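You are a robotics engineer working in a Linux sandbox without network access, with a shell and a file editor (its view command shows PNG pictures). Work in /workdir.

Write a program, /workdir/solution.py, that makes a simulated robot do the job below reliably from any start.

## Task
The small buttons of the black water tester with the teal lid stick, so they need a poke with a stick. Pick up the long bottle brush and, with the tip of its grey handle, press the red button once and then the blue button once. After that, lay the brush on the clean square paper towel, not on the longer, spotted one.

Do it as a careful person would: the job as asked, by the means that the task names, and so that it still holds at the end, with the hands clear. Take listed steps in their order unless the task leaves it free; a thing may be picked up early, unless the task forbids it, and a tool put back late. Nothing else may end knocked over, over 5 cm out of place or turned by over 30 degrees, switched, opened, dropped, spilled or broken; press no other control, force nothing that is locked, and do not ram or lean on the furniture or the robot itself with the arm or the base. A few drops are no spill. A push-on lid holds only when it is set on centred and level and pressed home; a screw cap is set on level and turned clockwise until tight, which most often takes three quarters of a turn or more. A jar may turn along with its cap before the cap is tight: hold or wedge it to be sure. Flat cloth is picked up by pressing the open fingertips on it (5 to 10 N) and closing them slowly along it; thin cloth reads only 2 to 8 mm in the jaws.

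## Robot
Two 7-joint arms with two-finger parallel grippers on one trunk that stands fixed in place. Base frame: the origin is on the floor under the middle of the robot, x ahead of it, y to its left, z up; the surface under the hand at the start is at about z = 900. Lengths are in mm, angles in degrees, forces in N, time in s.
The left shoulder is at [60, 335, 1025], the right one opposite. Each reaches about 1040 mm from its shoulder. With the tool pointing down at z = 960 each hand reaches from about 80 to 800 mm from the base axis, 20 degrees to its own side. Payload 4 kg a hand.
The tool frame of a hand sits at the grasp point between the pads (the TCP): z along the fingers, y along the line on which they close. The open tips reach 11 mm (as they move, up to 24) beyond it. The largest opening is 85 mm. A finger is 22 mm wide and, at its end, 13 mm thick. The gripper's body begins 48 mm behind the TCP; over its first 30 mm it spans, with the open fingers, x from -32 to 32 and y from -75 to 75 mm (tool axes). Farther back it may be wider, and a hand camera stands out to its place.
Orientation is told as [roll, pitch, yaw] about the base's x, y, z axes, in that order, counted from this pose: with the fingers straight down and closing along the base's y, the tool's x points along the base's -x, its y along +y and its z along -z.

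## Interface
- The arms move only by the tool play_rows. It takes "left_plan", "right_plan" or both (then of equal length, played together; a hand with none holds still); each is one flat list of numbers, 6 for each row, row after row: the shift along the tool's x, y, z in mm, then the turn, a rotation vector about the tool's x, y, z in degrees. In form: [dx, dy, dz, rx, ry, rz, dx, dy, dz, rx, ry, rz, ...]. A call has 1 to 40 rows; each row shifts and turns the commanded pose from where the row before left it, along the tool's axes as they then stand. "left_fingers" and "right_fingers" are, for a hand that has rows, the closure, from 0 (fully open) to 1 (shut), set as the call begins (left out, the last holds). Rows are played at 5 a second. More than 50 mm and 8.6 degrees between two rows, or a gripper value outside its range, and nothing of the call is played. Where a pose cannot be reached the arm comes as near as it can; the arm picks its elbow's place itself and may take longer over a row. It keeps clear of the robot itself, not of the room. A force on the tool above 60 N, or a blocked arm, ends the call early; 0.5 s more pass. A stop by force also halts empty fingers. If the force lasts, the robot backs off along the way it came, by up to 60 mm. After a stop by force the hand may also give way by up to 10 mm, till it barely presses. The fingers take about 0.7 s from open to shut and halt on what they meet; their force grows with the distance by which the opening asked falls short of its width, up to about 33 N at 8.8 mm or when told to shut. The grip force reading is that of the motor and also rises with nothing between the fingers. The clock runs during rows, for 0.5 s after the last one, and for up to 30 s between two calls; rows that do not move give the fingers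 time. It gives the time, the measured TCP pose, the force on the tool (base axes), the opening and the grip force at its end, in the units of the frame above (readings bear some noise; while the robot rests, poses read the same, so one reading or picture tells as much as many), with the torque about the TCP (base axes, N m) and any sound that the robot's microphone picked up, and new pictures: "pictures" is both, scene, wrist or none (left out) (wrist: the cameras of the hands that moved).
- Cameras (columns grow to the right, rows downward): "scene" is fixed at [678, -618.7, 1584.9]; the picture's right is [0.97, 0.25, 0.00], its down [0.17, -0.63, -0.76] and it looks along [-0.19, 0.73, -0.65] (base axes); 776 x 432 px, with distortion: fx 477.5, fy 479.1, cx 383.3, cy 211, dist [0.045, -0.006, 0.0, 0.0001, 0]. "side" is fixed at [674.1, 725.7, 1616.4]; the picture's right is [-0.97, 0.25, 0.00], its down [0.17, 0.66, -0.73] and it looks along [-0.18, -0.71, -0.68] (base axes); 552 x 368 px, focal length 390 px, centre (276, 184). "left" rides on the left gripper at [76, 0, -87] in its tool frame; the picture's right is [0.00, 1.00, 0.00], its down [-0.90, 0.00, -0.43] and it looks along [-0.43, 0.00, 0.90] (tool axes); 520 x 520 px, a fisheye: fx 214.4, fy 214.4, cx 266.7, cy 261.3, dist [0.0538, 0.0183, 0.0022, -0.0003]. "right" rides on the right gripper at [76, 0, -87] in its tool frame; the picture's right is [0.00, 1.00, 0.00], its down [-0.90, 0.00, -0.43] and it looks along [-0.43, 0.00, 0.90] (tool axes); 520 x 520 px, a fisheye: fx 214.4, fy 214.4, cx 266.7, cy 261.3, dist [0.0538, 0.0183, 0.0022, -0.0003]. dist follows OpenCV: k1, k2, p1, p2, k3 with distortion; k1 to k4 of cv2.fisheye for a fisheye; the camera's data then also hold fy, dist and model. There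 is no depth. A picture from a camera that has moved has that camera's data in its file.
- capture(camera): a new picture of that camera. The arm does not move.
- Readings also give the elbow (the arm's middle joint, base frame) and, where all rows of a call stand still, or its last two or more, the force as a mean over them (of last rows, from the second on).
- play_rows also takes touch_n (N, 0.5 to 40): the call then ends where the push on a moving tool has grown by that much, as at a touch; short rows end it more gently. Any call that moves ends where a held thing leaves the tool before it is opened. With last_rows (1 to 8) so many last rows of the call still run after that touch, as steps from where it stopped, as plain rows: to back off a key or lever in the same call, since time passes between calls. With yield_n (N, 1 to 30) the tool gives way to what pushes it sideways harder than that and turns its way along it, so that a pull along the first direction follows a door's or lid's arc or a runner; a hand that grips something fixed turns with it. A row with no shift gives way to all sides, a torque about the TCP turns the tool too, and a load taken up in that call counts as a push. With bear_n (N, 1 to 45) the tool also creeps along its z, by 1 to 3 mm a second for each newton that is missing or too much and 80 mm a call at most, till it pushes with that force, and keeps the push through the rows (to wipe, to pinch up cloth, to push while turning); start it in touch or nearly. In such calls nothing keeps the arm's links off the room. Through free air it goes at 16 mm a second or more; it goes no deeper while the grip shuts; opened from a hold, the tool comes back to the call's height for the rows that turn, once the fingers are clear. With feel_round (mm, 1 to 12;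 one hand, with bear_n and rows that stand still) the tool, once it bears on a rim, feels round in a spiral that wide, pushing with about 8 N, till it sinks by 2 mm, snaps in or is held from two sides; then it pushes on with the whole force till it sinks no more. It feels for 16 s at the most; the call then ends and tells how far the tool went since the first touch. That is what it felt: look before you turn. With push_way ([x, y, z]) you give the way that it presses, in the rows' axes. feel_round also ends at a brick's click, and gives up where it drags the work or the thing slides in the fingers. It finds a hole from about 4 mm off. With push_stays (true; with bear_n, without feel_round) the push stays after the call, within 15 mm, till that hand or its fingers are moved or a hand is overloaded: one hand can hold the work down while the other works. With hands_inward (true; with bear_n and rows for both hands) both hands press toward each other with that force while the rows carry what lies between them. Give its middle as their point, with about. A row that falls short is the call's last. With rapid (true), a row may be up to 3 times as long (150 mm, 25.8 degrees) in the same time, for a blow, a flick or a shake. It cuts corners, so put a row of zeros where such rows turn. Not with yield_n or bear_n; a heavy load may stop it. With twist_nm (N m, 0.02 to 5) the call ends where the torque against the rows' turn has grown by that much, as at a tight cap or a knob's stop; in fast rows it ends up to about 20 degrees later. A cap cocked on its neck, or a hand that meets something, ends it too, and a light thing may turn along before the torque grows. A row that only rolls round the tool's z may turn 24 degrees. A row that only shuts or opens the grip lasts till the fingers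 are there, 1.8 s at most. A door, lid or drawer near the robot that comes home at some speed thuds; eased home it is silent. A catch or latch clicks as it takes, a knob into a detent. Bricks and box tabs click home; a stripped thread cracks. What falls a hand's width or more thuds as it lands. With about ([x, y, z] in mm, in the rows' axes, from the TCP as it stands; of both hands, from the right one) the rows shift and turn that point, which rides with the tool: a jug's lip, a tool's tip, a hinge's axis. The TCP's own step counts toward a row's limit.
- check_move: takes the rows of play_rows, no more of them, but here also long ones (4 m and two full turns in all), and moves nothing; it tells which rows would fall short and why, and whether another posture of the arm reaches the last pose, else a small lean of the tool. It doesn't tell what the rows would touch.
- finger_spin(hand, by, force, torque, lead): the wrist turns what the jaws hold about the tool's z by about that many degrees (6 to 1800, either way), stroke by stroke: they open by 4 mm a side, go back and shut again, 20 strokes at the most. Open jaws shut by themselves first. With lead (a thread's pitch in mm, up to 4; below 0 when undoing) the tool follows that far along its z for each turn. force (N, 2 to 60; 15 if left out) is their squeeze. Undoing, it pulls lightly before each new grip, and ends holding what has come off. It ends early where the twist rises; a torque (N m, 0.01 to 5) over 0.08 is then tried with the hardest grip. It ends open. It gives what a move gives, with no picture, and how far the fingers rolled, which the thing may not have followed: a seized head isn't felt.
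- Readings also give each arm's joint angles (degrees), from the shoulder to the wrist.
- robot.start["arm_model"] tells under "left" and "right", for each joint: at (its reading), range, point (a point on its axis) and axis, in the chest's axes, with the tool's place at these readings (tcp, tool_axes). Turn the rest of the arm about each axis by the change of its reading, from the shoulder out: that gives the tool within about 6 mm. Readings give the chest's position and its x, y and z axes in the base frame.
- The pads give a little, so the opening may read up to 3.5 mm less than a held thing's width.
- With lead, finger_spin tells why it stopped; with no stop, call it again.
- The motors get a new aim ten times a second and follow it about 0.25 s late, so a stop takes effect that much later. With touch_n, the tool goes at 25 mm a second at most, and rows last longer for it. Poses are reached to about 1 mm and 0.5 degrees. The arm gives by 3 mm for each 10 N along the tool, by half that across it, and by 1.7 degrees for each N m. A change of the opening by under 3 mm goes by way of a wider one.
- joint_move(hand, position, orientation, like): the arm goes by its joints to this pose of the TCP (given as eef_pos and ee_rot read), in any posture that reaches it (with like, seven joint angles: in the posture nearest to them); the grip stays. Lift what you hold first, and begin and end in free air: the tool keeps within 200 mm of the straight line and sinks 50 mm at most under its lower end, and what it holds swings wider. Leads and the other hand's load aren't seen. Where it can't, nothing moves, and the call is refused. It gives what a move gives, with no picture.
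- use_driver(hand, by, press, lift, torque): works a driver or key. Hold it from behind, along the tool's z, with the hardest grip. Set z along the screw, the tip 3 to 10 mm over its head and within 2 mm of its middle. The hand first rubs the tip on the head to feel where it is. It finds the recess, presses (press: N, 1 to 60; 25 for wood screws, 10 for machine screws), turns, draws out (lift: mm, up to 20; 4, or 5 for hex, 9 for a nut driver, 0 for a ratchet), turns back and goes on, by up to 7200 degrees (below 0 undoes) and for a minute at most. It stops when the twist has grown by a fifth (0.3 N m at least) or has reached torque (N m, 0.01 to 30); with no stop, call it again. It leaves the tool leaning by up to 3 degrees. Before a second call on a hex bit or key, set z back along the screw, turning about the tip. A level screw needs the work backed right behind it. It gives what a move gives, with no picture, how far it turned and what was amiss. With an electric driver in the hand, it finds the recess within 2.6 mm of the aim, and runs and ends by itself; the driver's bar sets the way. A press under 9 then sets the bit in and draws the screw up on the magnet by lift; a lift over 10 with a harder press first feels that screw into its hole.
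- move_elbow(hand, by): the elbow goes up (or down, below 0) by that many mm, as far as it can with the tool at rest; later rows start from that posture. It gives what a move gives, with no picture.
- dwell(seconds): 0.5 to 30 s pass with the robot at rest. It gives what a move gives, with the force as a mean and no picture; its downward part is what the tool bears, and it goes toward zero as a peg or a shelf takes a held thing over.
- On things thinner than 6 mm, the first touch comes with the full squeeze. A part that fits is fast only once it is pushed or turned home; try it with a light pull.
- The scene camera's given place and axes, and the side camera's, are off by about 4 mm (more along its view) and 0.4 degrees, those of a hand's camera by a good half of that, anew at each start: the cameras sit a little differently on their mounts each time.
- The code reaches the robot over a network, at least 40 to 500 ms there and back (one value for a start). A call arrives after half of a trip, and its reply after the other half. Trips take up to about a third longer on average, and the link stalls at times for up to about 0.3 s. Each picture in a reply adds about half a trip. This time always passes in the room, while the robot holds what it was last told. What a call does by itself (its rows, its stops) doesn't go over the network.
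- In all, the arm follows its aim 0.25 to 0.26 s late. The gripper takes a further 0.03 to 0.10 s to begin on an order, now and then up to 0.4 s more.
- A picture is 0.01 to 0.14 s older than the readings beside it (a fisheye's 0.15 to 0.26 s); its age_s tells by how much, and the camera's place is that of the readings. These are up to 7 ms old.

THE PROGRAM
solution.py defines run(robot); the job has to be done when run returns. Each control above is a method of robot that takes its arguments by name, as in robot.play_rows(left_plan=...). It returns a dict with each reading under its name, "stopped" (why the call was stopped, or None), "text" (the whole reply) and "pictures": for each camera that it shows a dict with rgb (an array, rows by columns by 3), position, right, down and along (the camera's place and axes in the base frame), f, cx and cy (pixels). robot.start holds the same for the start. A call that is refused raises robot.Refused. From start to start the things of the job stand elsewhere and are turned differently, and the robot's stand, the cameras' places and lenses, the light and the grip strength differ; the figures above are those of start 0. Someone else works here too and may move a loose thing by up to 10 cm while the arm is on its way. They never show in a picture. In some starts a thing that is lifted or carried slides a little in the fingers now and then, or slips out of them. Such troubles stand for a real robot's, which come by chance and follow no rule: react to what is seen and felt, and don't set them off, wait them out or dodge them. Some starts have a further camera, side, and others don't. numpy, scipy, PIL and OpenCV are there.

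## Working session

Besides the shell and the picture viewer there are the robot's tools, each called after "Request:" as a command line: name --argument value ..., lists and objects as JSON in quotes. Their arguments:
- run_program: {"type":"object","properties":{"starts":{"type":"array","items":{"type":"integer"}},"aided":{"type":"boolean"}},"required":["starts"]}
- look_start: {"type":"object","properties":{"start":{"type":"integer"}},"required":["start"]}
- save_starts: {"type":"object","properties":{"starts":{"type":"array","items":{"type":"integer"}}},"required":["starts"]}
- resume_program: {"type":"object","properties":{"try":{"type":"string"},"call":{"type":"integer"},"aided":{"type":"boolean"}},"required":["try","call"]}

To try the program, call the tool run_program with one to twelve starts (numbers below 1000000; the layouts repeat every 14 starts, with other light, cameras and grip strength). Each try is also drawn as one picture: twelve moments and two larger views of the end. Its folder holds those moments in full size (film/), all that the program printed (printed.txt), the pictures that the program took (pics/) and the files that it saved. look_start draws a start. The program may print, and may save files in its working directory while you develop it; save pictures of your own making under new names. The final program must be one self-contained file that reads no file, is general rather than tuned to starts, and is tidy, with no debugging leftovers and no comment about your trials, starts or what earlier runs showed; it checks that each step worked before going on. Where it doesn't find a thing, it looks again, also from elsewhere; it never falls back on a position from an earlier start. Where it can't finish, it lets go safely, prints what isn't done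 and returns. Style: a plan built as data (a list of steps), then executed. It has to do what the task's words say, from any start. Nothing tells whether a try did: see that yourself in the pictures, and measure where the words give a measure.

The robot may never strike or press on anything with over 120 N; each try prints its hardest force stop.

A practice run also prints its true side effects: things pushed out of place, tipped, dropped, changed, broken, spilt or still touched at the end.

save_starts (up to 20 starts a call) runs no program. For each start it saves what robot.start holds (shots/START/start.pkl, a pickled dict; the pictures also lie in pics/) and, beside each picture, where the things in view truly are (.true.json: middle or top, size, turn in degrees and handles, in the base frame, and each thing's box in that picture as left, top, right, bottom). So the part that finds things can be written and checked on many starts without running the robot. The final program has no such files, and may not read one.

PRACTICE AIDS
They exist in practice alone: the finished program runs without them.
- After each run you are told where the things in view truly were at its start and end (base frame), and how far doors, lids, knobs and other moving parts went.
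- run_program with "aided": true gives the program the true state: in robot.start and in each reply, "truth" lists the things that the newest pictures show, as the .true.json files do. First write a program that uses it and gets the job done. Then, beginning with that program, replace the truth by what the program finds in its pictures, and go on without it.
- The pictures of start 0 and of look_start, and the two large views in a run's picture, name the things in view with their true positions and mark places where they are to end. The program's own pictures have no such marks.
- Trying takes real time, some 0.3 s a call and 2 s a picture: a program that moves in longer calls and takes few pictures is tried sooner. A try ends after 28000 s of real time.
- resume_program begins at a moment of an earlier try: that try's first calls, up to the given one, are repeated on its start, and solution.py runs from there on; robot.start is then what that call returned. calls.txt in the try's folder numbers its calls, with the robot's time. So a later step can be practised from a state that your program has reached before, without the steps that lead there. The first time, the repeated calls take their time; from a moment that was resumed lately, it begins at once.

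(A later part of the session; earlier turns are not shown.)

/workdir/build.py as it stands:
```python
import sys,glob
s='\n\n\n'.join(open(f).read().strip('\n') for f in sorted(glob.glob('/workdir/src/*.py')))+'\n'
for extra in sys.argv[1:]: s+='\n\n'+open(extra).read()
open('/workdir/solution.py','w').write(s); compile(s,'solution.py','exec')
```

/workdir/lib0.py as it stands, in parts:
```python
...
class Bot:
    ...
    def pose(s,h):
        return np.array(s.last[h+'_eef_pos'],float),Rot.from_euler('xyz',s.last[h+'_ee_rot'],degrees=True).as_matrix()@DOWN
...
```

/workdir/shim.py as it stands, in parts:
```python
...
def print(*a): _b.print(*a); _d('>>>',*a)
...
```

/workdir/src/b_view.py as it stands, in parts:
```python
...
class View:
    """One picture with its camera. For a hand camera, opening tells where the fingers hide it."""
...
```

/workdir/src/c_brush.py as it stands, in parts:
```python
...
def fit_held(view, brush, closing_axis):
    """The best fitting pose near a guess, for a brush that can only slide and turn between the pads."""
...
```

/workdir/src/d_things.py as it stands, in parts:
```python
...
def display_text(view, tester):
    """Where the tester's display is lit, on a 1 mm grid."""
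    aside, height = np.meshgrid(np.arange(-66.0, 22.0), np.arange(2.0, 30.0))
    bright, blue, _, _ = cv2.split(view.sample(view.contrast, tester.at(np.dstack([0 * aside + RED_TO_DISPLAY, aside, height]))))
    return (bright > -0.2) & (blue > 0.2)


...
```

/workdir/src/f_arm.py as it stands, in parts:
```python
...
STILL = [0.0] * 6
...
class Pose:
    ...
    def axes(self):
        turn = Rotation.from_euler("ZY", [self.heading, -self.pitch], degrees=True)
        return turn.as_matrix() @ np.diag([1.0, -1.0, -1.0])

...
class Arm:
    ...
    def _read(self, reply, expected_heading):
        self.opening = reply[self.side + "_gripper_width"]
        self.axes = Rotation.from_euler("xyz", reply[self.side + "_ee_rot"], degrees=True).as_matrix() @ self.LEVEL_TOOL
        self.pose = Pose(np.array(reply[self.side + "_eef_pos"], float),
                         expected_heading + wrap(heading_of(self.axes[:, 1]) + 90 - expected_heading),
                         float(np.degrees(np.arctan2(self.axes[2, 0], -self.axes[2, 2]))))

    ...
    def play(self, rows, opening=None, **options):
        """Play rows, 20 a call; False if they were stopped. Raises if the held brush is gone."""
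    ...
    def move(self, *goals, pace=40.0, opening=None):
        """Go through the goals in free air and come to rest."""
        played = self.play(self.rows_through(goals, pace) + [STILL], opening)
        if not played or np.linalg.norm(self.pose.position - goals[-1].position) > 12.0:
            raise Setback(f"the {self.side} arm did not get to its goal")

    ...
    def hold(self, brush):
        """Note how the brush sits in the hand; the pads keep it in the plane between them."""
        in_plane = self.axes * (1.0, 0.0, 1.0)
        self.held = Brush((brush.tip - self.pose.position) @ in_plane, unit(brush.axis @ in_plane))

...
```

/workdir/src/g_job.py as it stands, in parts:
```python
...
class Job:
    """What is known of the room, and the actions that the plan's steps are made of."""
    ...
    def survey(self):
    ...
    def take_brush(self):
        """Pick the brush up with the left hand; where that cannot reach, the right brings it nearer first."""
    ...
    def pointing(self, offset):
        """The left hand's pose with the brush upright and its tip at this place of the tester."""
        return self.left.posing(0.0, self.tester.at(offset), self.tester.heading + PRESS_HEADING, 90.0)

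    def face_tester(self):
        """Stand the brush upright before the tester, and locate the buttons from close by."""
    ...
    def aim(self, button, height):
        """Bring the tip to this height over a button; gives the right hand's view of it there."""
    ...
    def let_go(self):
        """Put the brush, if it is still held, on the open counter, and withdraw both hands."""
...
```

Request:
run_program --starts '[20,22,23,24,27,28,29,31]'

```text
start 20: the program ran to its end; ended at 223 s after 235 calls; force stops 0; side effects: bottle brush is still touched; picture: runs/024_start20/film.png
truly, at the start (base frame, mm): bottle brush middle [519.0, 183.0, 932.0], turned -21.0 degrees; power button middle [830.0, 105.0, 966.0], slid to -0.0 (shut 0.0, open 3.0); zero button middle [830.0, 148.0, 966.0], slid to -0.0 (shut 0.0, open 3.0); spare paper towel middle [500.0, 400.0, 900.0]; chlorine comparator middle [678.0, 504.0, 947.0], turned -96.0 degrees
truly, at the end (base frame, mm): bottle brush middle [823.0, 104.0, 1142.0], turned 4.0 degrees; power button middle [830.0, 105.0, 966.0], slid to -0.0 (shut 0.0, open 3.0); zero button middle [830.0, 148.0, 966.0], slid to -0.0 (shut 0.0, open 3.0); spare paper towel middle [500.0, 400.0, 900.0]; read button middle [830.0, 55.0, 966.0], slid to -0.0 (shut 0.0, open 3.0); photometer middle [880.0, 130.0, 957.0], turned -90.0 degrees; photometer lid middle [901.0, 190.0, 991.0], turned to -0.0 degrees (shut 0.0, open 88.0); pool thermometer middle [704.0, -100.0, 907.0], turned -70.0 degrees; spare sample bottle cap middle [824.0, -220.0, 1023.0], turned -84.0 degrees; spare sample bottle middle [824.0, -220.0, 964.0], turned -84.0 degrees; chlorine tablet middle [684.0, -202.0,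 911.0], turned -90.0 degrees; tablet tub middle [684.0, -230.0, 930.0], turned -90.0 degrees; chlorine tablet middle [656.0, -230.0, 911.0], turned -90.0 degrees; chlorine tablet middle [684.0, -258.0, 911.0], turned -90.0 degrees; yellow dropper cap middle [790.0, 390.0, 971.0], turned -85.0 degrees; blue dropper cap middle [900.0, 390.0, 971.0], turned -94.0 degrees
truly, parts that move: power button slides from 0 (shut) to 3 (open) mm: -0 at the start, -0 to 3 on the way, -0 at the end; zero button slides from 0 (shut) to 3 (open) mm: -0 at the start, -0 to -0 on the way, -0 at the end; read button slides from 0 (shut) to 3 (open) mm: -0 at the start, -0 to -0 on the way, -0 at the end; photometer lid turns from 0 (shut) to 88 (open) degrees: -0 at the start, -0 to -0 on the way, -0 at the end
the tip does not stay over the button
d12/1 ....P[20].... F4 d17/2 .....P... F11 d17/1 ......... F10 d23/2 ......... F17 w 24.2

start 22: the program ran to its end; ended at 157 s after 107 calls; force stops 0; side effects: bottle brush is still touched; picture: runs/024_start22/film.png
truly, at the start (base frame, mm): bottle brush middle [570.0, 185.0, 932.0], turned 11.0 degrees; power button middle [880.0, 105.0, 966.0], slid to -0.0 (shut 0.0, open 3.0); zero button middle [880.0, 148.0, 966.0], slid to -0.0 (shut 0.0, open 3.0); spare paper towel middle [550.0, 400.0, 900.0]
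truly, at the end (base frame, mm): bottle brush middle [869.0, 102.0, 1143.0], turned -1.0 degrees; power button middle [880.0, 105.0, 966.0], slid to -0.0 (shut 0.0, open 3.0); zero button middle [880.0, 148.0, 966.0], slid to -0.0 (shut 0.0, open 3.0); spare paper towel middle [550.0, 400.0, 900.0]; read button middle [880.0, 55.0, 966.0], slid to -0.0 (shut 0.0, open 3.0); photometer middle [930.0, 130.0, 957.0], turned -90.0 degrees; photometer lid middle [951.0, 190.0, 991.0], turned to -0.0 degrees (shut 0.0, open 88.0); pool thermometer middle [780.0, -58.0, 907.0], turned -70.0 degrees; spare sample bottle cap middle [900.0, -178.0, 1023.0], turned -84.0 degrees; spare sample bottle middle [900.0, -178.0, 964.0], turned -84.0 degrees; tablet tub middle [760.0, -188.0, 930.0], turned -90.0 degrees; chlorine tablet middle [788.0, -188.0, 911.0], turned -90.0 degrees; chlorine tablet middle [732.0, -188.0, 911.0], turned -90.0 degrees; chlorine tablet middle [760.0, -216.0, 911.0], turned -90.0 degrees; yellow dropper cap middle [840.0, 390.0, 971.0], turned -85.0 degrees; blue dropper cap middle [950.0, 390.0, 971.0], turned -94.0 degrees
truly, parts that move: power button slides from 0 (shut) to 3 (open) mm: -0 at the start, -0 to 3 on the way, -0 at the end; zero button slides from 0 (shut) to 3 (open) mm: -0 at the start, -0 to -0 on the way, -0 at the end; read button slides from 0 (shut) to 3 (open) mm: -0 at the start, -0 to -0 on the way, -0 at the end; photometer lid turns from 0 (shut) to 88 (open) degrees: -0 at the start, -0 to -0 on the way, -0 at the end; top right test bench drawer slides from 0 (shut) to 655 (open) mm: 0 at the start, 0 to 0 on the way, 0 at the end; right test bench cupboard door turns from 0 (shut) to 94 (open) degrees: 0 at the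 start, 0 to 0 on the way, 0 at the end
the tip does not stay over the button
d12/1 . F4 d17/2 . F7 d17/1 . F8 d23/2 . F14 w 24.4

start 23: the program ran to its end; ended at 219 s after 184 calls; force stops 0; side effects: bottle brush is still touched; picture: runs/024_start23/film.png
truly, at the start (base frame, mm): bottle brush middle [469.0, -58.0, 932.0], turned 102.0 degrees; power button middle [780.0, 105.0, 966.0], slid to -0.0 (shut 0.0, open 3.0); zero button middle [780.0, 148.0, 966.0], slid to -0.0 (shut 0.0, open 3.0); spare paper towel middle [450.0, 400.0, 900.0]; pool thermometer middle [637.0, -100.0, 907.0], turned -70.0 degrees; chlorine tablet middle [617.0, -202.0, 911.0], turned -90.0 degrees; chlorine tablet middle [589.0, -230.0, 911.0], turned -90.0 degrees; tablet tub middle [617.0, -230.0, 930.0], turned -90.0 degrees; chlorine tablet middle [617.0, -258.0, 911.0], turned -90.0 degrees; spare sample bottle cap middle [757.0, -220.0, 1023.0], turned -84.0 degrees; read button middle [780.0, 55.0, 966.0], slid to -0.0 (shut 0.0, open 3.0); spare sample bottle middle [757.0, -220.0, 964.0], turned -84.0 degrees; top right test bench drawer middle [651.0, -113.0, 769.0], slid to 0.0 (shut 0.0, open 655.0); chlorine comparator middle [628.0, 504.0, 947.0], turned -96.0 degrees; yellow dropper cap middle [740.0, 390.0, 971.0], turned -85.0 degrees
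truly, at the end (base frame, mm): bottle brush middle [772.0, 107.0, 1141.0], turned 7.0 degrees; power button middle [780.0, 105.0, 966.0], slid to -0.0 (shut 0.0, open 3.0); zero button middle [780.0, 148.0, 966.0], slid to -0.0 (shut 0.0, open 3.0); spare paper towel middle [450.0, 400.0, 900.0]; read button middle [780.0, 55.0, 966.0], slid to -0.0 (shut 0.0, open 3.0); photometer middle [830.0, 130.0, 957.0], turned -90.0 degrees; photometer lid middle [851.0, 190.0, 991.0], turned to -0.0 degrees (shut 0.0, open 88.0); pool thermometer middle [637.0, -100.0, 907.0], turned -70.0 degrees; spare sample bottle cap middle [757.0, -220.0, 1023.0], turned -84.0 degrees; spare sample bottle middle [757.0, -220.0, 964.0], turned -84.0 degrees; chlorine tablet middle [617.0, -202.0, 911.0], turned -90.0 degrees; tablet tub middle [617.0, -230.0, 930.0], turned -90.0 degrees; chlorine tablet middle [589.0, -230.0, 911.0], turned -90.0 degrees; chlorine tablet middle [617.0, -258.0, 911.0], turned -90.0 degrees; yellow dropper cap middle [740.0, 390.0, 971.0], turned -85.0 degrees; blue dropper cap middle [850.0, 390.0, 971.0], turned -94.0 degrees
truly, parts that move: power button slides from 0 (shut) to 3 (open) mm: -0 at the start, -0 to 3 on the way, -0 at the end; zero button slides from 0 (shut) to 3 (open) mm: -0 at the start, -0 to -0 on the way, -0 at the end; read button slides from 0 (shut) to 3 (open) mm: -0 at the start, -0 to -0 on the way, -0 at the end; top right test bench drawer slides from 0 (shut) to 655 (open) mm: 0 at the start, 0 to 0 on the way, 0 at the end; photometer lid turns from 0 (shut) to 88 (open) degrees: -0 at the start, -0 to -0 on the way, -0 at the end
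the tip does not stay over the button
d12/1 ...P.. F7 d17/2 ...... F12 d17/1 ..... F13 d23/2 ..... F19 w 23.9

start 24: the program ran to its end; ended at 251 s after 250 calls; force stops 0; side effects: bottle brush is still touched; picture: runs/024_start24/film.png
truly, at the start (base frame, mm): bottle brush middle [410.0, 12.0, 932.0], turned -84.0 degrees; power button middle [780.0, 55.0, 966.0], slid to -0.0 (shut 0.0, open 3.0); zero button middle [780.0, 98.0, 966.0], slid to -0.0 (shut 0.0, open 3.0); spare paper towel middle [450.0, 350.0, 900.0]; chlorine comparator middle [628.0, 454.0, 947.0], turned -96.0 degrees; yellow dropper cap middle [740.0, 340.0, 971.0], turned -85.0 degrees; yellow dropper cap middle [740.0, 410.0, 971.0], turned -82.0 degrees; red dropper cap middle [740.0, 480.0, 971.0], turned -79.0 degrees; dpd dye dropper middle [740.0, 340.0, 940.0], turned -85.0 degrees; dpd buffer dropper middle [740.0, 410.0, 940.0], turned -82.0 degrees; phenol red dropper middle [740.0, 480.0, 940.0], turned -79.0 degrees
truly, at the end (base frame, mm): bottle brush middle [772.0, 56.0, 1143.0], turned 3.0 degrees; power button middle [780.0, 55.0, 966.0], slid to -0.0 (shut 0.0, open 3.0); zero button middle [780.0, 98.0, 966.0], slid to -0.0 (shut 0.0, open 3.0); spare paper towel middle [450.0, 350.0, 900.0]; read button middle [780.0, 5.0, 966.0], slid to -0.0 (shut 0.0, open 3.0); photometer middle [830.0, 80.0, 957.0], turned -90.0 degrees; photometer lid middle [851.0, 140.0, 991.0], turned to -0.0 degrees (shut 0.0, open 88.0); pool thermometer middle [743.0, -150.0, 907.0], turned -70.0 degrees; tablet tub middle [723.0, -280.0, 930.0], turned -90.0 degrees; spare sample bottle cap middle [863.0, -270.0, 1023.0], turned -84.0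 degrees; spare sample bottle middle [863.0, -270.0, 964.0], turned -84.0 degrees; chlorine tablet middle [723.0, -308.0, 911.0], turned -90.0 degrees; yellow dropper cap middle [740.0, 340.0, 971.0], turned -85.0 degrees; blue dropper cap middle [850.0, 340.0, 971.0], turned -94.0 degrees; dpd dye dropper middle [740.0, 340.0, 940.0], turned -85.0 degrees; edta titrant dropper middle [850.0, 340.0, 940.0], turned -94.0 degrees
truly, parts that move: power button slides from 0 (shut) to 3 (open) mm: -0 at the start, -0 to 3 on the way, -0 at the end; zero button slides from 0 (shut) to 3 (open) mm: -0 at the start, -0 to -0 on the way, -0 at the end; read button slides from 0 (shut) to 3 (open) mm: -0 at the start, -0 to -0 on the way, -0 at the end; photometer lid turns from 0 (shut) to 88 (open) degrees: -0 at the start, -0 to -0 on the way, -0 at the end
d12/1 .......... F4 d17/2 P...P...P. F7 d17/1 .......... F6 d23/2 ..P....... F13 w 24.5

start 27: the program ran to its end; ended at 364 s after 256 calls; force stops 0; side effects: bottle brush is still touched; picture: runs/024_start27/film.png
truly, at the start (base frame, mm): bottle brush middle [583.0, -4.0, 932.0], turned -168.0 degrees; power button middle [830.0, 105.0, 966.0], slid to -0.0 (shut 0.0, open 3.0); zero button middle [830.0, 148.0, 966.0], slid to -0.0 (shut 0.0, open 3.0); spare paper towel middle [500.0, 400.0, 900.0]; chlorine comparator middle [678.0, 504.0, 947.0], turned -96.0 degrees; yellow dropper cap middle [790.0, 390.0, 971.0], turned -85.0 degrees; chlorine tablet middle [710.0, -296.0, 911.0], turned -90.0 degrees; yellow dropper cap middle [790.0, 460.0, 971.0], turned -82.0 degrees; chlorine tablet middle [682.0, -268.0, 911.0], turned -90.0 degrees; dpd dye dropper middle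 [790.0, 390.0, 940.0], turned -85.0 degrees; tablet tub middle [710.0, -268.0, 930.0], turned -90.0 degrees; dpd buffer dropper middle [790.0, 460.0, 940.0], turned -82.0 degrees; red dropper cap middle [790.0, 530.0, 971.0], turned -79.0 degrees
truly, at the end (base frame, mm): bottle brush middle [822.0, 105.0, 1144.0], turned 7.0 degrees; power button middle [830.0, 105.0, 966.0], slid to -0.0 (shut 0.0, open 3.0); zero button middle [830.0, 148.0, 966.0], slid to -0.0 (shut 0.0, open 3.0); spare paper towel middle [500.0, 400.0, 900.0]; read button middle [830.0, 55.0, 966.0], slid to -0.0 (shut 0.0, open 3.0); photometer middle [880.0, 130.0, 957.0], turned -90.0 degrees; photometer lid middle [901.0, 190.0, 991.0], turned to -0.0 degrees (shut 0.0, open 88.0); pool thermometer middle [730.0, -138.0, 907.0], turned -70.0 degrees; spare sample bottle cap middle [850.0, -258.0, 1023.0], turned -84.0 degrees; chlorine tablet middle [710.0, -240.0, 911.0], turned -90.0 degrees; spare sample bottle middle [850.0, -258.0, 964.0], turned -84.0 degrees; tablet tub middle [710.0, -268.0, 930.0], turned -90.0 degrees; chlorine tablet middle [738.0, -268.0, 911.0], turned -90.0 degrees; chlorine tablet middle [682.0, -268.0, 911.0], turned -90.0 degrees; chlorine tablet middle [710.0, -296.0, 911.0], turned -90.0 degrees; yellow dropper cap middle [790.0, 390.0, 971.0], turned -85.0 degrees
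truly, parts that move: power button slides from 0 (shut) to 3 (open) mm: -0 at the start, -0 to 3 on the way, -0 at the end; zero button slides from 0 (shut) to 3 (open) mm: -0 at the start, -0 to -0 on the way, -0 at the end; read button slides from 0 (shut) to 3 (open) mm: -0 at the start, -0 to -0 on the way, -0 at the end; photometer lid turns from 0 (shut) to 88 (open) degrees: -0 at the start, -0 to -0 on the way, -0 at the end
d12/1 .......... F7 d17/2 .......P.. F10 d17/1 .......... F10 d23/2 .......... F15 w 24.0

start 28: the program ran to its end; ended at 88 s after 43 calls; force stops 0; side effects: bottle brush is still touched; picture: runs/024_start28/film.png
truly, at the start (base frame, mm): bottle brush middle [493.0, -115.0, 932.0], turned 119.0 degrees; power button middle [830.0, 105.0, 966.0], slid to -0.0 (shut 0.0, open 3.0); zero button middle [830.0, 148.0, 966.0], slid to -0.0 (shut 0.0, open 3.0); spare paper towel middle [500.0, 400.0, 900.0]
truly, at the end (base frame, mm): bottle brush middle [821.0, 105.0, 1143.0], turned 0.0 degrees; power button middle [830.0, 105.0, 966.0], slid to -0.0 (shut 0.0, open 3.0); zero button middle [830.0, 148.0, 966.0], slid to -0.0 (shut 0.0, open 3.0); spare paper towel middle [500.0, 400.0, 900.0]; read button middle [830.0, 55.0, 966.0], slid to -0.0 (shut 0.0, open 3.0); photometer middle [880.0, 130.0, 957.0], turned -90.0 degrees; photometer lid middle [901.0, 190.0, 991.0], turned to -0.0 degrees (shut 0.0, open 88.0); pool thermometer middle [730.0, -156.0, 907.0], turned -70.0 degrees; spare sample bottle cap middle [850.0, -276.0, 1023.0], turned -84.0 degrees; chlorine tablet middle [710.0, -258.0, 911.0], turned -90.0 degrees; spare sample bottle middle [850.0, -276.0, 964.0], turned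 -84.0 degrees; tablet tub middle [710.0, -286.0, 930.0], turned -90.0 degrees; chlorine tablet middle [738.0, -286.0, 911.0], turned -90.0 degrees; chlorine tablet middle [682.0, -286.0, 911.0], turned -90.0 degrees; chlorine tablet middle [710.0, -314.0, 911.0], turned -90.0 degrees; yellow dropper cap middle [790.0, 390.0, 971.0], turned -85.0 degrees
truly, parts that move: power button slides from 0 (shut) to 3 (open) mm: -0 at the start, -0 to 3 on the way, -0 at the end; zero button slides from 0 (shut) to 3 (open) mm: -0 at the start, -0 to -0 on the way, -0 at the end; read button slides from 0 (shut) to 3 (open) mm: -0 at the start, -0 to -0 on the way, -0 at the end; photometer lid turns from 0 (shut) to 88 (open) degrees: -0 at the start, -0 to -0 on the way, -0 at the end
the tip does not stay over the button
d12/1  F6 d17/2  F0 d17/1  F0 d23/2  F0 w 24.3

start 29: the program ran to its end; ended at 259 s after 242 calls; force stops 0; side effects: bottle brush is still touched; picture: runs/024_start29/film.png
truly, at the start (base frame, mm): bottle brush middle [490.0, 163.0, 932.0], turned 175.0 degrees; power button middle [830.0, 105.0, 966.0], slid to -0.0 (shut 0.0, open 3.0); zero button middle [830.0, 148.0, 966.0], slid to -0.0 (shut 0.0, open 3.0); spare paper towel middle [500.0, 400.0, 900.0]; chlorine comparator middle [678.0, 504.0, 947.0], turned -96.0 degrees
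truly, at the end (base frame, mm): bottle brush middle [823.0, 108.0, 1142.0], turned 16.0 degrees; power button middle [830.0, 105.0, 966.0], slid to -0.0 (shut 0.0, open 3.0); zero button middle [830.0, 148.0, 966.0], slid to -0.0 (shut 0.0, open 3.0); spare paper towel middle [500.0, 400.0, 900.0]; read button middle [830.0, 55.0, 966.0], slid to -0.0 (shut 0.0, open 3.0); photometer middle [880.0, 130.0, 957.0], turned -90.0 degrees; photometer lid middle [901.0, 190.0, 991.0], turned to -0.0 degrees (shut 0.0, open 88.0); pool thermometer middle [793.0, -100.0, 907.0], turned -70.0 degrees; tablet tub middle [773.0, -230.0, 930.0], turned -90.0 degrees; spare sample bottle cap middle [913.0, -220.0, 1023.0], turned -84.0 degrees; chlorine tablet middle [773.0, -258.0, 911.0], turned -90.0 degrees; spare sample bottle middle [913.0, -220.0, 964.0], turned -84.0 degrees; yellow dropper cap middle [790.0, 390.0, 971.0], turned -85.0 degrees; blue dropper cap middle [900.0, 390.0, 971.0], turned -94.0 degrees; dpd dye dropper middle [790.0, 390.0, 940.0], turned -85.0 degrees; edta titrant dropper middle [900.0, 390.0, 940.0], turned -94.0 degrees
truly, parts that move: power button slides from 0 (shut) to 3 (open) mm: -0 at the start, -0 to 3 on the way, -0 at the end; zero button slides from 0 (shut) to 3 (open) mm: -0 at the start, -0 to -0 on the way, -0 at the end; read button slides from 0 (shut) to 3 (open) mm: -0 at the start, -0 to -0 on the way, -0 at the end; photometer lid turns from 0 (shut) to 88 (open) degrees: -0 at the start, -0 to -0 on the way, -0 at the end
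d12/1 .......... F6 d17/2 .......... F9 d17/1 .......... F9 d23/2 .......P.. F13 w 24.0

start 31: the program ran to its end; ended at 352 s after 244 calls; force stops 0; side effects: bottle brush is still touched; picture: runs/024_start31/film.png
truly, at the start (base frame, mm): bottle brush middle [589.0, 140.0, 932.0], turned -159.0 degrees; power button middle [830.0, 55.0, 966.0], slid to -0.0 (shut 0.0, open 3.0); zero button middle [830.0, 98.0, 966.0], slid to -0.0 (shut 0.0, open 3.0); spare paper towel middle [500.0, 350.0, 900.0]; chlorine comparator middle [678.0, 454.0, 947.0], turned -96.0 degrees; yellow dropper cap middle [790.0, 340.0, 971.0], turned -85.0 degrees
truly, at the end (base frame, mm): bottle brush middle [822.0, 54.0, 1146.0], turned 5.0 degrees; power button middle [830.0, 55.0, 966.0], slid to -0.0 (shut 0.0, open 3.0); zero button middle [830.0, 98.0, 966.0], slid to -0.0 (shut 0.0, open 3.0); spare paper towel middle [500.0, 350.0, 900.0]; read button middle [830.0, 5.0, 966.0], slid to -0.0 (shut 0.0, open 3.0); photometer middle [880.0, 80.0, 957.0], turned -90.0 degrees; photometer lid middle [901.0, 140.0, 991.0], turned to -0.0 degrees (shut 0.0, open 88.0); pool thermometer middle [730.0, -211.0, 907.0], turned -70.0 degrees; spare sample bottle cap middle [850.0, -331.0, 1023.0], turned -84.0 degrees; spare sample bottle middle [850.0, -331.0, 964.0], turned -84.0 degrees; tablet tub middle [710.0, -341.0, 930.0], turned -90.0 degrees; yellow dropper cap middle [790.0, 340.0, 971.0], turned -85.0 degrees; chlorine tablet middle [710.0, -369.0, 911.0], turned -90.0 degrees; blue dropper cap middle [900.0, 340.0, 971.0], turned -94.0 degrees; dpd dye dropper middle [790.0, 340.0, 940.0], turned -85.0 degrees; photometer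 cord middle [1086.0, -51.0, 929.0]
truly, parts that move: power button slides from 0 (shut) to 3 (open) mm: -0 at the start, -0 to 3 on the way, -0 at the end; zero button slides from 0 (shut) to 3 (open) mm: -0 at the start, -0 to -0 on the way, -0 at the end; read button slides from 0 (shut) to 3 (open) mm: -0 at the start, -0 to -0 on the way, -0 at the end; photometer lid turns from 0 (shut) to 88 (open) degrees: -0 at the start, -0 to -0 on the way, -0 at the end
d12/1 P[20]......... F5 d17/2 .........P F9 d17/1 .......... F9 d23/2 .......... F16 w 23.8
```

```bash
cd /workdir; cat > x2.py <<'E'
def run(robot):
    job=Job(robot); out=[]
    for _ in range(4):
        try: job.survey(); job.take_brush(); job.face_tester(); job.aim('red',30.); break
        except Setback as e: job.let_go()
    L=job.left; rng=np.random.default_rng(int(abs(job.tester.origin[0]*1e4)))
    def look():
        r=robot.capture(camera='right'); tr=r['truth']; tr=tr['things'] if isinstance(tr,dict) else tr
        t=[t for t in tr if t['name']=='bottle brush'][0]; v=View(r['pictures']['right'],85,job.right.mount_offset)
        return int(display_text(v,job.tester).sum()>60),t['handles'][0][2]-55-L.pose.position[2],v
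    try:
        s,dz,v=look()
        for i in range(90):
            h=rng.uniform(1,11); st=(18,25,33)[i%3]
            if i%9==0: L.hold(fit_held(v,L.brush,L.axes[:,1]))
            L.move(job.pointing((0,0,h)),pace=25.); h=L.pose.position[2]+dz-969; z0=L.pose.position[2]
            u=np.r_[L.axes[2],0,0,0]; c0=L.clicks
            r=robot.play_rows(left_plan=np.ravel([-st*u,STILL,STILL]).tolist()); c1=(r.get('heard') or '').count('click'); L._read(r,L.pose.heading); z1=L.pose.position[2]
            L.play([42*u]); b,dz,v=look()
            out.append((h,st,b!=s,c1,L.clicks-c0,r['left_force'][2],z0-z1,L.opening)); s=b
    except Setback as e: print(e)
    np.savetxt('res.txt',out,'%.1f'); print(len(out))
E
python build.py x2.py
```

```text
(no output)
```

Request:
run_program --starts '[20,22,23,24,28,31]' --aided true

```text
start 20: the program ran to its end; ended at 381 s after 401 calls; force stops 0; side effects: bottle brush is still touched; picture: runs/025_start20/film.png
truly, at the start (base frame, mm): bottle brush middle [519.0, 183.0, 932.0], turned -21.0 degrees; power button middle [830.0, 105.0, 966.0], slid to -0.0 (shut 0.0, open 3.0); zero button middle [830.0, 148.0, 966.0], slid to -0.0 (shut 0.0, open 3.0); spare paper towel middle [500.0, 400.0, 900.0]; chlorine comparator middle [678.0, 504.0, 947.0], turned -96.0 degrees
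truly, at the end (base frame, mm): bottle brush middle [875.0, 90.0, 1160.0], turned -1.0 degrees; power button middle [830.0, 105.0, 966.0], slid to -0.0 (shut 0.0, open 3.0); zero button middle [830.0, 148.0, 966.0], slid to -0.0 (shut 0.0, open 3.0); spare paper towel middle [500.0, 400.0, 900.0]; read button middle [830.0, 55.0, 966.0], slid to -0.0 (shut 0.0, open 3.0); photometer lid middle [901.0, 190.0, 991.0], turned to -0.0 degrees (shut 0.0, open 88.0); photometer middle [880.0, 130.0, 957.0], turned -90.0 degrees; pool thermometer middle [704.0, -100.0, 907.0], turned -70.0 degrees; spare sample bottle cap middle [824.0, -220.0, 1023.0], turned -84.0 degrees; spare sample bottle middle [824.0, -220.0, 964.0], turned -84.0 degrees; chlorine tablet middle [684.0, -202.0, 911.0], turned -90.0 degrees; tablet tub middle [684.0, -230.0, 930.0], turned -90.0 degrees; chlorine tablet middle [656.0, -230.0, 911.0], turned -90.0 degrees; chlorine tablet middle [684.0, -258.0, 911.0], turned -90.0 degrees; yellow dropper cap middle [790.0, 390.0, 971.0], turned -85.0 degrees; blue dropper cap middle [900.0, 390.0, 971.0], turned -94.0 degrees
truly, parts that move: power button slides from 0 (shut) to 3 (open) mm: -0 at the start, -0 to 3 on the way, -0 at the end; zero button slides from 0 (shut) to 3 (open) mm: -0 at the start, -0 to -0 on the way, -0 at the end; read button slides from 0 (shut) to 3 (open) mm: -0 at the start, -0 to -0 on the way, -0 at the end; photometer lid turns from 0 (shut) to 88 (open) degrees: -0 at the start, -0 to -0 on the way, -0 at the end
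90

start 22: the program crashed; ended at 142 s after 69 calls; force stops 0; side effects: none; picture: runs/025_start22/film.png
truly, at the start (base frame, mm): bottle brush middle [570.0, 185.0, 932.0], turned 11.0 degrees; power button middle [880.0, 105.0, 966.0], slid to -0.0 (shut 0.0, open 3.0); zero button middle [880.0, 148.0, 966.0], slid to -0.0 (shut 0.0, open 3.0); spare paper towel middle [550.0, 400.0, 900.0]
truly, at the end (base frame, mm): bottle brush middle [744.0, 75.0, 964.0], turned -23.0 degrees; power button middle [880.0, 105.0, 966.0], slid to -0.0 (shut 0.0, open 3.0); zero button middle [880.0, 148.0, 966.0], slid to -0.0 (shut 0.0, open 3.0); spare paper towel middle [550.0, 400.0, 900.0]
truly, parts that move: power button slides from 0 (shut) to 3 (open) mm: -0 at the start, -0 to -0 on the way, -0 at the end; zero button slides from 0 (shut) to 3 (open) mm: -0 at the start, -0 to -0 on the way, -0 at the end; read button slides from 0 (shut) to 3 (open) mm: -0 at the start, -0 to -0 on the way, -0 at the end; photometer lid turns from 0 (shut) to 88 (open) degrees: -0 at the start, -0 to -0 on the way, -0 at the end; top right test bench drawer slides from 0 (shut) to 655 (open) mm: 0 at the start, 0 to 0 on the way, 0 at the end; right test bench cupboard door turns from 0 (shut) to 94 (open) degrees: 0 at the start, 0 to 0 on the way, 0 at the end
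Traceback (most recent call last):
  File "solution.py", line 916, in run
    if i%9==0: L.hold(fit_held(v,L.brush,L.axes[:,1]))
                                 ^^^^^^^
  File "solution.py", line 640, in brush
    return Brush(self.pose.position + self.axes @ self.held.tip, self.axes @ self.held.axis)
                                                  ^^^^^^^^^^^^^
AttributeError: 'NoneType' object has no attribute 'tip'

start 23: the program ran to its end; ended at 412 s after 386 calls; force stops 0; side effects: bottle brush is still touched; picture: runs/025_start23/film.png
truly, at the start (base frame, mm): bottle brush middle [469.0, -58.0, 932.0], turned 102.0 degrees; power button middle [780.0, 105.0, 966.0], slid to -0.0 (shut 0.0, open 3.0); zero button middle [780.0, 148.0, 966.0], slid to -0.0 (shut 0.0, open 3.0); spare paper towel middle [450.0, 400.0, 900.0]; pool thermometer middle [637.0, -100.0, 907.0], turned -70.0 degrees; chlorine tablet middle [617.0, -202.0, 911.0], turned -90.0 degrees; chlorine tablet middle [589.0, -230.0, 911.0], turned -90.0 degrees; tablet tub middle [617.0, -230.0, 930.0], turned -90.0 degrees; chlorine tablet middle [617.0, -258.0, 911.0], turned -90.0 degrees; spare sample bottle cap middle [757.0, -220.0, 1023.0], turned -84.0 degrees; read button middle [780.0, 55.0, 966.0], slid to -0.0 (shut 0.0, open 3.0); spare sample bottle middle [757.0, -220.0, 964.0], turned -84.0 degrees; top right test bench drawer middle [651.0, -113.0, 769.0], slid to 0.0 (shut 0.0, open 655.0); chlorine comparator middle [628.0, 504.0, 947.0], turned -96.0 degrees; yellow dropper cap middle [740.0, 390.0, 971.0], turned -85.0 degrees
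truly, at the end (base frame, mm): bottle brush middle [773.0, 102.0, 1162.0], turned 25.0 degrees; power button middle [780.0, 105.0, 966.0], slid to -0.0 (shut 0.0, open 3.0); zero button middle [780.0, 148.0, 966.0], slid to -0.0 (shut 0.0, open 3.0); spare paper towel middle [450.0, 400.0, 900.0]; read button middle [780.0, 55.0, 966.0], slid to -0.0 (shut 0.0, open 3.0); photometer lid middle [851.0, 190.0, 991.0], turned to -0.0 degrees (shut 0.0, open 88.0); photometer middle [830.0, 130.0, 957.0], turned -90.0 degrees; pool thermometer middle [637.0, -100.0, 907.0], turned -70.0 degrees; spare sample bottle cap middle [757.0, -220.0, 1023.0], turned -84.0 degrees; spare sample bottle middle [757.0, -220.0, 964.0], turned -84.0 degrees; chlorine tablet middle [617.0, -202.0, 911.0], turned -90.0 degrees; tablet tub middle [617.0, -230.0, 930.0], turned -90.0 degrees; chlorine tablet middle [589.0, -230.0, 911.0], turned -90.0 degrees; chlorine tablet middle [617.0, -258.0, 911.0], turned -90.0 degrees; yellow dropper cap middle [740.0, 390.0, 971.0], turned -85.0 degrees; blue dropper cap middle [850.0, 390.0, 971.0], turned -94.0 degrees
truly, parts that move: power button slides from 0 (shut) to 3 (open) mm: -0 at the start, -0 to 3 on the way, -0 at the end; zero button slides from 0 (shut) to 3 (open) mm: -0 at the start, -0 to -0 on the way, -0 at the end; read button slides from 0 (shut) to 3 (open) mm: -0 at the start, -0 to -0 on the way, -0 at the end; top right test bench drawer slides from 0 (shut) to 655 (open) mm: 0 at the start, 0 to 0 on the way, 0 at the end; photometer lid turns from 0 (shut) to 88 (open) degrees: -0 at the start, -0 to -0 on the way, -0 at the end
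90

start 24: the program ran to its end; ended at 377 s after 385 calls; force stops 0; side effects: bottle brush is still touched; picture: runs/025_start24/film.png
truly, at the start (base frame, mm): bottle brush middle [410.0, 12.0, 932.0], turned -84.0 degrees; power button middle [780.0, 55.0, 966.0], slid to -0.0 (shut 0.0, open 3.0); zero button middle [780.0, 98.0, 966.0], slid to -0.0 (shut 0.0, open 3.0); spare paper towel middle [450.0, 350.0, 900.0]; chlorine comparator middle [628.0, 454.0, 947.0], turned -96.0 degrees; yellow dropper cap middle [740.0, 340.0, 971.0], turned -85.0 degrees; yellow dropper cap middle [740.0, 410.0, 971.0], turned -82.0 degrees; red dropper cap middle [740.0, 480.0, 971.0], turned -79.0 degrees; dpd dye dropper middle [740.0, 340.0, 940.0], turned -85.0 degrees; dpd buffer dropper middle [740.0, 410.0, 940.0], turned -82.0 degrees; phenol red dropper middle [740.0, 480.0, 940.0], turned -79.0 degrees
truly, at the end (base frame, mm): bottle brush middle [777.0, 51.0, 1154.0], turned 9.0 degrees; power button middle [780.0, 55.0, 966.0], slid to -0.0 (shut 0.0, open 3.0); zero button middle [780.0, 98.0, 966.0], slid to -0.0 (shut 0.0, open 3.0); spare paper towel middle [450.0, 350.0, 900.0]; read button middle [780.0, 5.0, 966.0], slid to -0.0 (shut 0.0, open 3.0); photometer middle [830.0, 80.0, 957.0], turned -90.0 degrees; photometer lid middle [851.0, 140.0, 991.0], turned to -0.0 degrees (shut 0.0, open 88.0); pool thermometer middle [743.0, -150.0, 907.0], turned -70.0 degrees; tablet tub middle [723.0, -280.0, 930.0], turned -90.0 degrees; spare sample bottle cap middle [863.0, -270.0, 1023.0], turned -84.0 degrees; spare sample bottle middle [863.0, -270.0, 964.0], turned -84.0 degrees; chlorine tablet middle [723.0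, -308.0, 911.0], turned -90.0 degrees; yellow dropper cap middle [740.0, 340.0, 971.0], turned -85.0 degrees; blue dropper cap middle [850.0, 340.0, 971.0], turned -94.0 degrees; dpd dye dropper middle [740.0, 340.0, 940.0], turned -85.0 degrees; photometer cord middle [1036.0, -51.0, 929.0]
truly, parts that move: power button slides from 0 (shut) to 3 (open) mm: -0 at the start, -0 to 3 on the way, -0 at the end; zero button slides from 0 (shut) to 3 (open) mm: -0 at the start, -0 to -0 on the way, -0 at the end; read button slides from 0 (shut) to 3 (open) mm: -0 at the start, -0 to -0 on the way, -0 at the end; photometer lid turns from 0 (shut) to 88 (open) degrees: -0 at the start, -0 to -0 on the way, -0 at the end
90

start 28: the program ran to its end; ended at 454 s after 386 calls; force stops 0; side effects: bottle brush is still touched; picture: runs/025_start28/film.png
truly, at the start (base frame, mm): bottle brush middle [493.0, -115.0, 932.0], turned 119.0 degrees; power button middle [830.0, 105.0, 966.0], slid to -0.0 (shut 0.0, open 3.0); zero button middle [830.0, 148.0, 966.0], slid to -0.0 (shut 0.0, open 3.0); spare paper towel middle [500.0, 400.0, 900.0]
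truly, at the end (base frame, mm): bottle brush middle [947.0, 75.0, 1105.0], turned -5.0 degrees; power button middle [830.0, 105.0, 966.0], slid to -0.0 (shut 0.0, open 3.0); zero button middle [830.0, 148.0, 966.0], slid to -0.0 (shut 0.0, open 3.0); spare paper towel middle [500.0, 400.0, 900.0]; read button middle [830.0, 55.0, 966.0], slid to -0.0 (shut 0.0, open 3.0); photometer middle [880.0, 130.0, 957.0], turned -90.0 degrees; photometer lid middle [901.0, 190.0, 991.0], turned to -0.0 degrees (shut 0.0, open 88.0); pool thermometer middle [730.0, -156.0, 907.0], turned -70.0 degrees; spare sample bottle cap middle [850.0, -276.0, 1023.0], turned -84.0 degrees; chlorine tablet middle [710.0, -258.0, 911.0], turned -90.0 degrees; spare sample bottle middle [850.0, -276.0, 964.0], turned -84.0 degrees; tablet tub middle [710.0, -286.0, 930.0], turned -90.0 degrees; chlorine tablet middle [738.0, -286.0, 911.0], turned -90.0 degrees; chlorine tablet middle [682.0, -286.0, 911.0], turned -90.0 degrees; photometer cord middle [1086.0, -1.0, 929.0]; chlorine tablet middle [710.0, -314.0, 911.0], turned -90.0 degrees
truly, parts that move: power button slides from 0 (shut) to 3 (open) mm: -0 at the start, -0 to 3 on the way, -0 at the end; zero button slides from 0 (shut) to 3 (open) mm: -0 at the start, -0 to -0 on the way, -0 at the end; read button slides from 0 (shut) to 3 (open) mm: -0 at the start, -0 to -0 on the way, -0 at the end; photometer lid turns from 0 (shut) to 88 (open) degrees: -0 at the start, -0 to -0 on the way, -0 at the end
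90

start 31: the program ran to its end; ended at 534 s after 389 calls; force stops 0; side effects: bottle brush is still touched; picture: runs/025_start31/film.png
truly, at the start (base frame, mm): bottle brush middle [589.0, 140.0, 932.0], turned -159.0 degrees; power button middle [830.0, 55.0, 966.0], slid to -0.0 (shut 0.0, open 3.0); zero button middle [830.0, 98.0, 966.0], slid to -0.0 (shut 0.0, open 3.0); spare paper towel middle [500.0, 350.0, 900.0]; chlorine comparator middle [678.0, 454.0, 947.0], turned -96.0 degrees; yellow dropper cap middle [790.0, 340.0, 971.0], turned -85.0 degrees
truly, at the end (base frame, mm): bottle brush middle [825.0, 57.0, 1149.0], turned 18.0 degrees; power button middle [830.0, 55.0, 966.0], slid to -0.0 (shut 0.0, open 3.0); zero button middle [830.0, 98.0, 966.0], slid to -0.0 (shut 0.0, open 3.0); spare paper towel middle [500.0, 350.0, 900.0]; read button middle [830.0, 5.0, 966.0], slid to -0.0 (shut 0.0, open 3.0); photometer middle [880.0, 80.0, 957.0], turned -90.0 degrees; photometer lid middle [901.0, 140.0, 991.0], turned to -0.0 degrees (shut 0.0, open 88.0); pool thermometer middle [730.0, -211.0, 907.0], turned -70.0 degrees; spare sample bottle cap middle [850.0, -331.0, 1023.0], turned -84.0 degrees; spare sample bottle middle [850.0, -331.0, 964.0], turned -84.0 degrees; tablet tub middle [710.0, -341.0, 930.0], turned -90.0 degrees; yellow dropper cap middle [790.0, 340.0, 971.0], turned -85.0 degrees; chlorine tablet middle [710.0, -369.0, 911.0], turned -90.0 degrees; blue dropper cap middle [900.0, 340.0, 971.0], turned -94.0 degrees; dpd dye dropper middle [790.0, 340.0, 940.0], turned -85.0 degrees; photometer cord middle [1086.0, -51.0, 929.0]
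truly, parts that move: power button slides from 0 (shut) to 3 (open) mm: -0 at the start, -0 to 3 on the way, -0 at the end; zero button slides from 0 (shut) to 3 (open) mm: -0 at the start, -0 to -0 on the way, -0 at the end; read button slides from 0 (shut) to 3 (open) mm: -0 at the start, -0 to -0 on the way, -0 at the end; photometer lid turns from 0 (shut) to 88 (open) degrees: -0 at the start, -0 to -0 on the way, -0 at the end
90
```

```bash
cd /workdir; cat > r2.py <<'E'
import numpy as np,glob,sys
A=[]
for f in sorted(glob.glob(f'runs/{sys.argv[1]}_*/res.txt')):
    a=np.loadtxt(f); A.append(a); bad=(a[:,2]==0)|(a[:,3]!=1)|(a[:,4]!=0)
    print(f,len(a),'w',a[0,7],a[-1,7],[tuple(r[:6].tolist()) for r in a[bad]])
a=np.vstack(A); bad=(a[:,2]==0)|(a[:,3]!=1)|(a[:,4]!=0)
for st in np.unique(a[:,1]):
    m=a[:,1]==st; print(st,'F',np.percentile(a[m,5],[0,50,100]),' '.join(f'{h}:{bad[k].sum()}/{k.sum()}' for h in range(-2,16,2) for k in [m&(a[:,0]>=h)&(a[:,0]<h+2)] if k.any()))
E
python r2.py 025
```

```text
runs/025_start20/res.txt 90 w 24.2 20.6 [(10.8, 18.0, 0.0, 1.0, 0.0, 2.0), (11.9, 18.0, 0.0, 1.0, 0.0, 0.9), (21.8, 18.0, 0.0, 0.0, 0.0, -0.8), (23.0, 18.0, 0.0, 0.0, 0.0, -1.2), (20.0, 25.0, 0.0, 0.0, 0.0, 0.7), (19.4, 18.0, 0.0, 0.0, 0.0, -1.5)]
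runs/025_start23/res.txt 90 w 24.0 21.3 [(10.1, 18.0, 0.0, 1.0, 0.0, 1.8), (10.8, 25.0, 0.0, 1.0, 0.0, 6.7), (1.1, 18.0, 0.0, 1.0, 0.0, 9.9), (5.6, 18.0, 0.0, 2.0, 0.0, 7.3)]
runs/025_start24/res.txt 90 w 24.6 23.2 [(11.6, 18.0, 0.0, 1.0, 0.0, 1.8), (11.0, 18.0, 0.0, 1.0, 0.0, 1.2)]
runs/025_start28/res.txt 90 w 24.3 20.5 [(24.5, 25.0, 0.0, 0.0, 0.0, 0.3), (20.0, 18.0, 0.0, 0.0, 0.0, -0.2), (14.4, 18.0, 0.0, 0.0, 0.0, -0.1), (12.1, 18.0, 0.0, 0.0, 0.0, -0.7), (15.4, 25.0, 0.0, 1.0, 0.0, 0.1), (16.9, 18.0, 0.0, 0.0, 0.0, -0.3), (17.8, 18.0, 0.0, 0.0, 0.0, -0.1), (19.0, 18.0, 0.0, 0.0, 0.0, -0.5), (10.6, 25.0, 0.0, 2.0, 0.0, 1.3), (14.3, 33.0, 0.0, 2.0, 0.0, 0.8), (20.8, 18.0, 0.0, 0.0, 0.0, -0.9), (17.7, 25.0, 0.0, 0.0, 0.0, -0.3), (15.2, 33.0, 0.0, 2.0, 0.0, 1.0), (8.1, 18.0, 0.0, 0.0, 0.0, -0.3), (15.0, 25.0, 0.0, 0.0, 0.0, -0.3), (4.5, 18.0, 0.0, 0.0, 0.0, 0.5), (6.9, 25.0, 1.0, 0.0, 0.0, -0.3), (9.4, 18.0, 0.0, 0.0, 0.0, -0.8), (13.5, 25.0, 0.0, 0.0, 0.0, -0.8), (7.8, 18.0, 0.0, 0.0, 0.0, -0.4), (15.3, 25.0, 0.0, 0.0, 0.0, -0.9), (12.4, 18.0, 0.0, 0.0, 0.0, 0.1), (11.5, 33.0, 0.0, 0.0, 0.0, 0.0), (8.7, 18.0, 0.0, 0.0, 0.0, -1.3), (6.6, 18.0, 0.0, 0.0, 0.0, -1.4), (6.5, 25.0, 0.0, 0.0, 0.0, -0.3), (10.4, 33.0, 0.0, 0.0, 0.0, 0.4)]
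runs/025_start31/res.txt 90 w 24.0 23.6 [(12.8, 33.0, 0.0, 2.0, 0.0, 15.6), (13.4, 25.0, 1.0, 3.0, 0.0, 5.8), (8.2, 18.0, 0.0, 1.0, 0.0, 1.5), (3.3, 25.0, 0.0, 1.0, 0.0, 14.2), (9.9, 33.0, 0.0, 2.0, 0.0, 15.7), (8.5, 33.0, 0.0, 1.0, 0.0, 17.7), (8.0, 18.0, 0.0, 2.0, 0.0, 2.7), (13.1, 18.0, 0.0, 0.0, 1.0, 0.7), (10.8, 18.0, 0.0, 1.0, 0.0, 1.9)]
18.0 F [-1.5   3.35 11.8 ] 0:1/4 2:0/11 4:2/31 6:2/26 8:5/35 10:6/25 12:3/8 14:1/2
25.0 F [-0.9  9.5 17.9] 0:0/7 2:1/14 4:0/21 6:2/27 8:0/28 10:2/25 12:2/19 14:3/6
33.0 F [ 0.   16.45 24.6 ] 0:0/1 2:0/19 4:0/23 6:0/19 8:2/32 10:2/26 12:1/13 14:2/10
```

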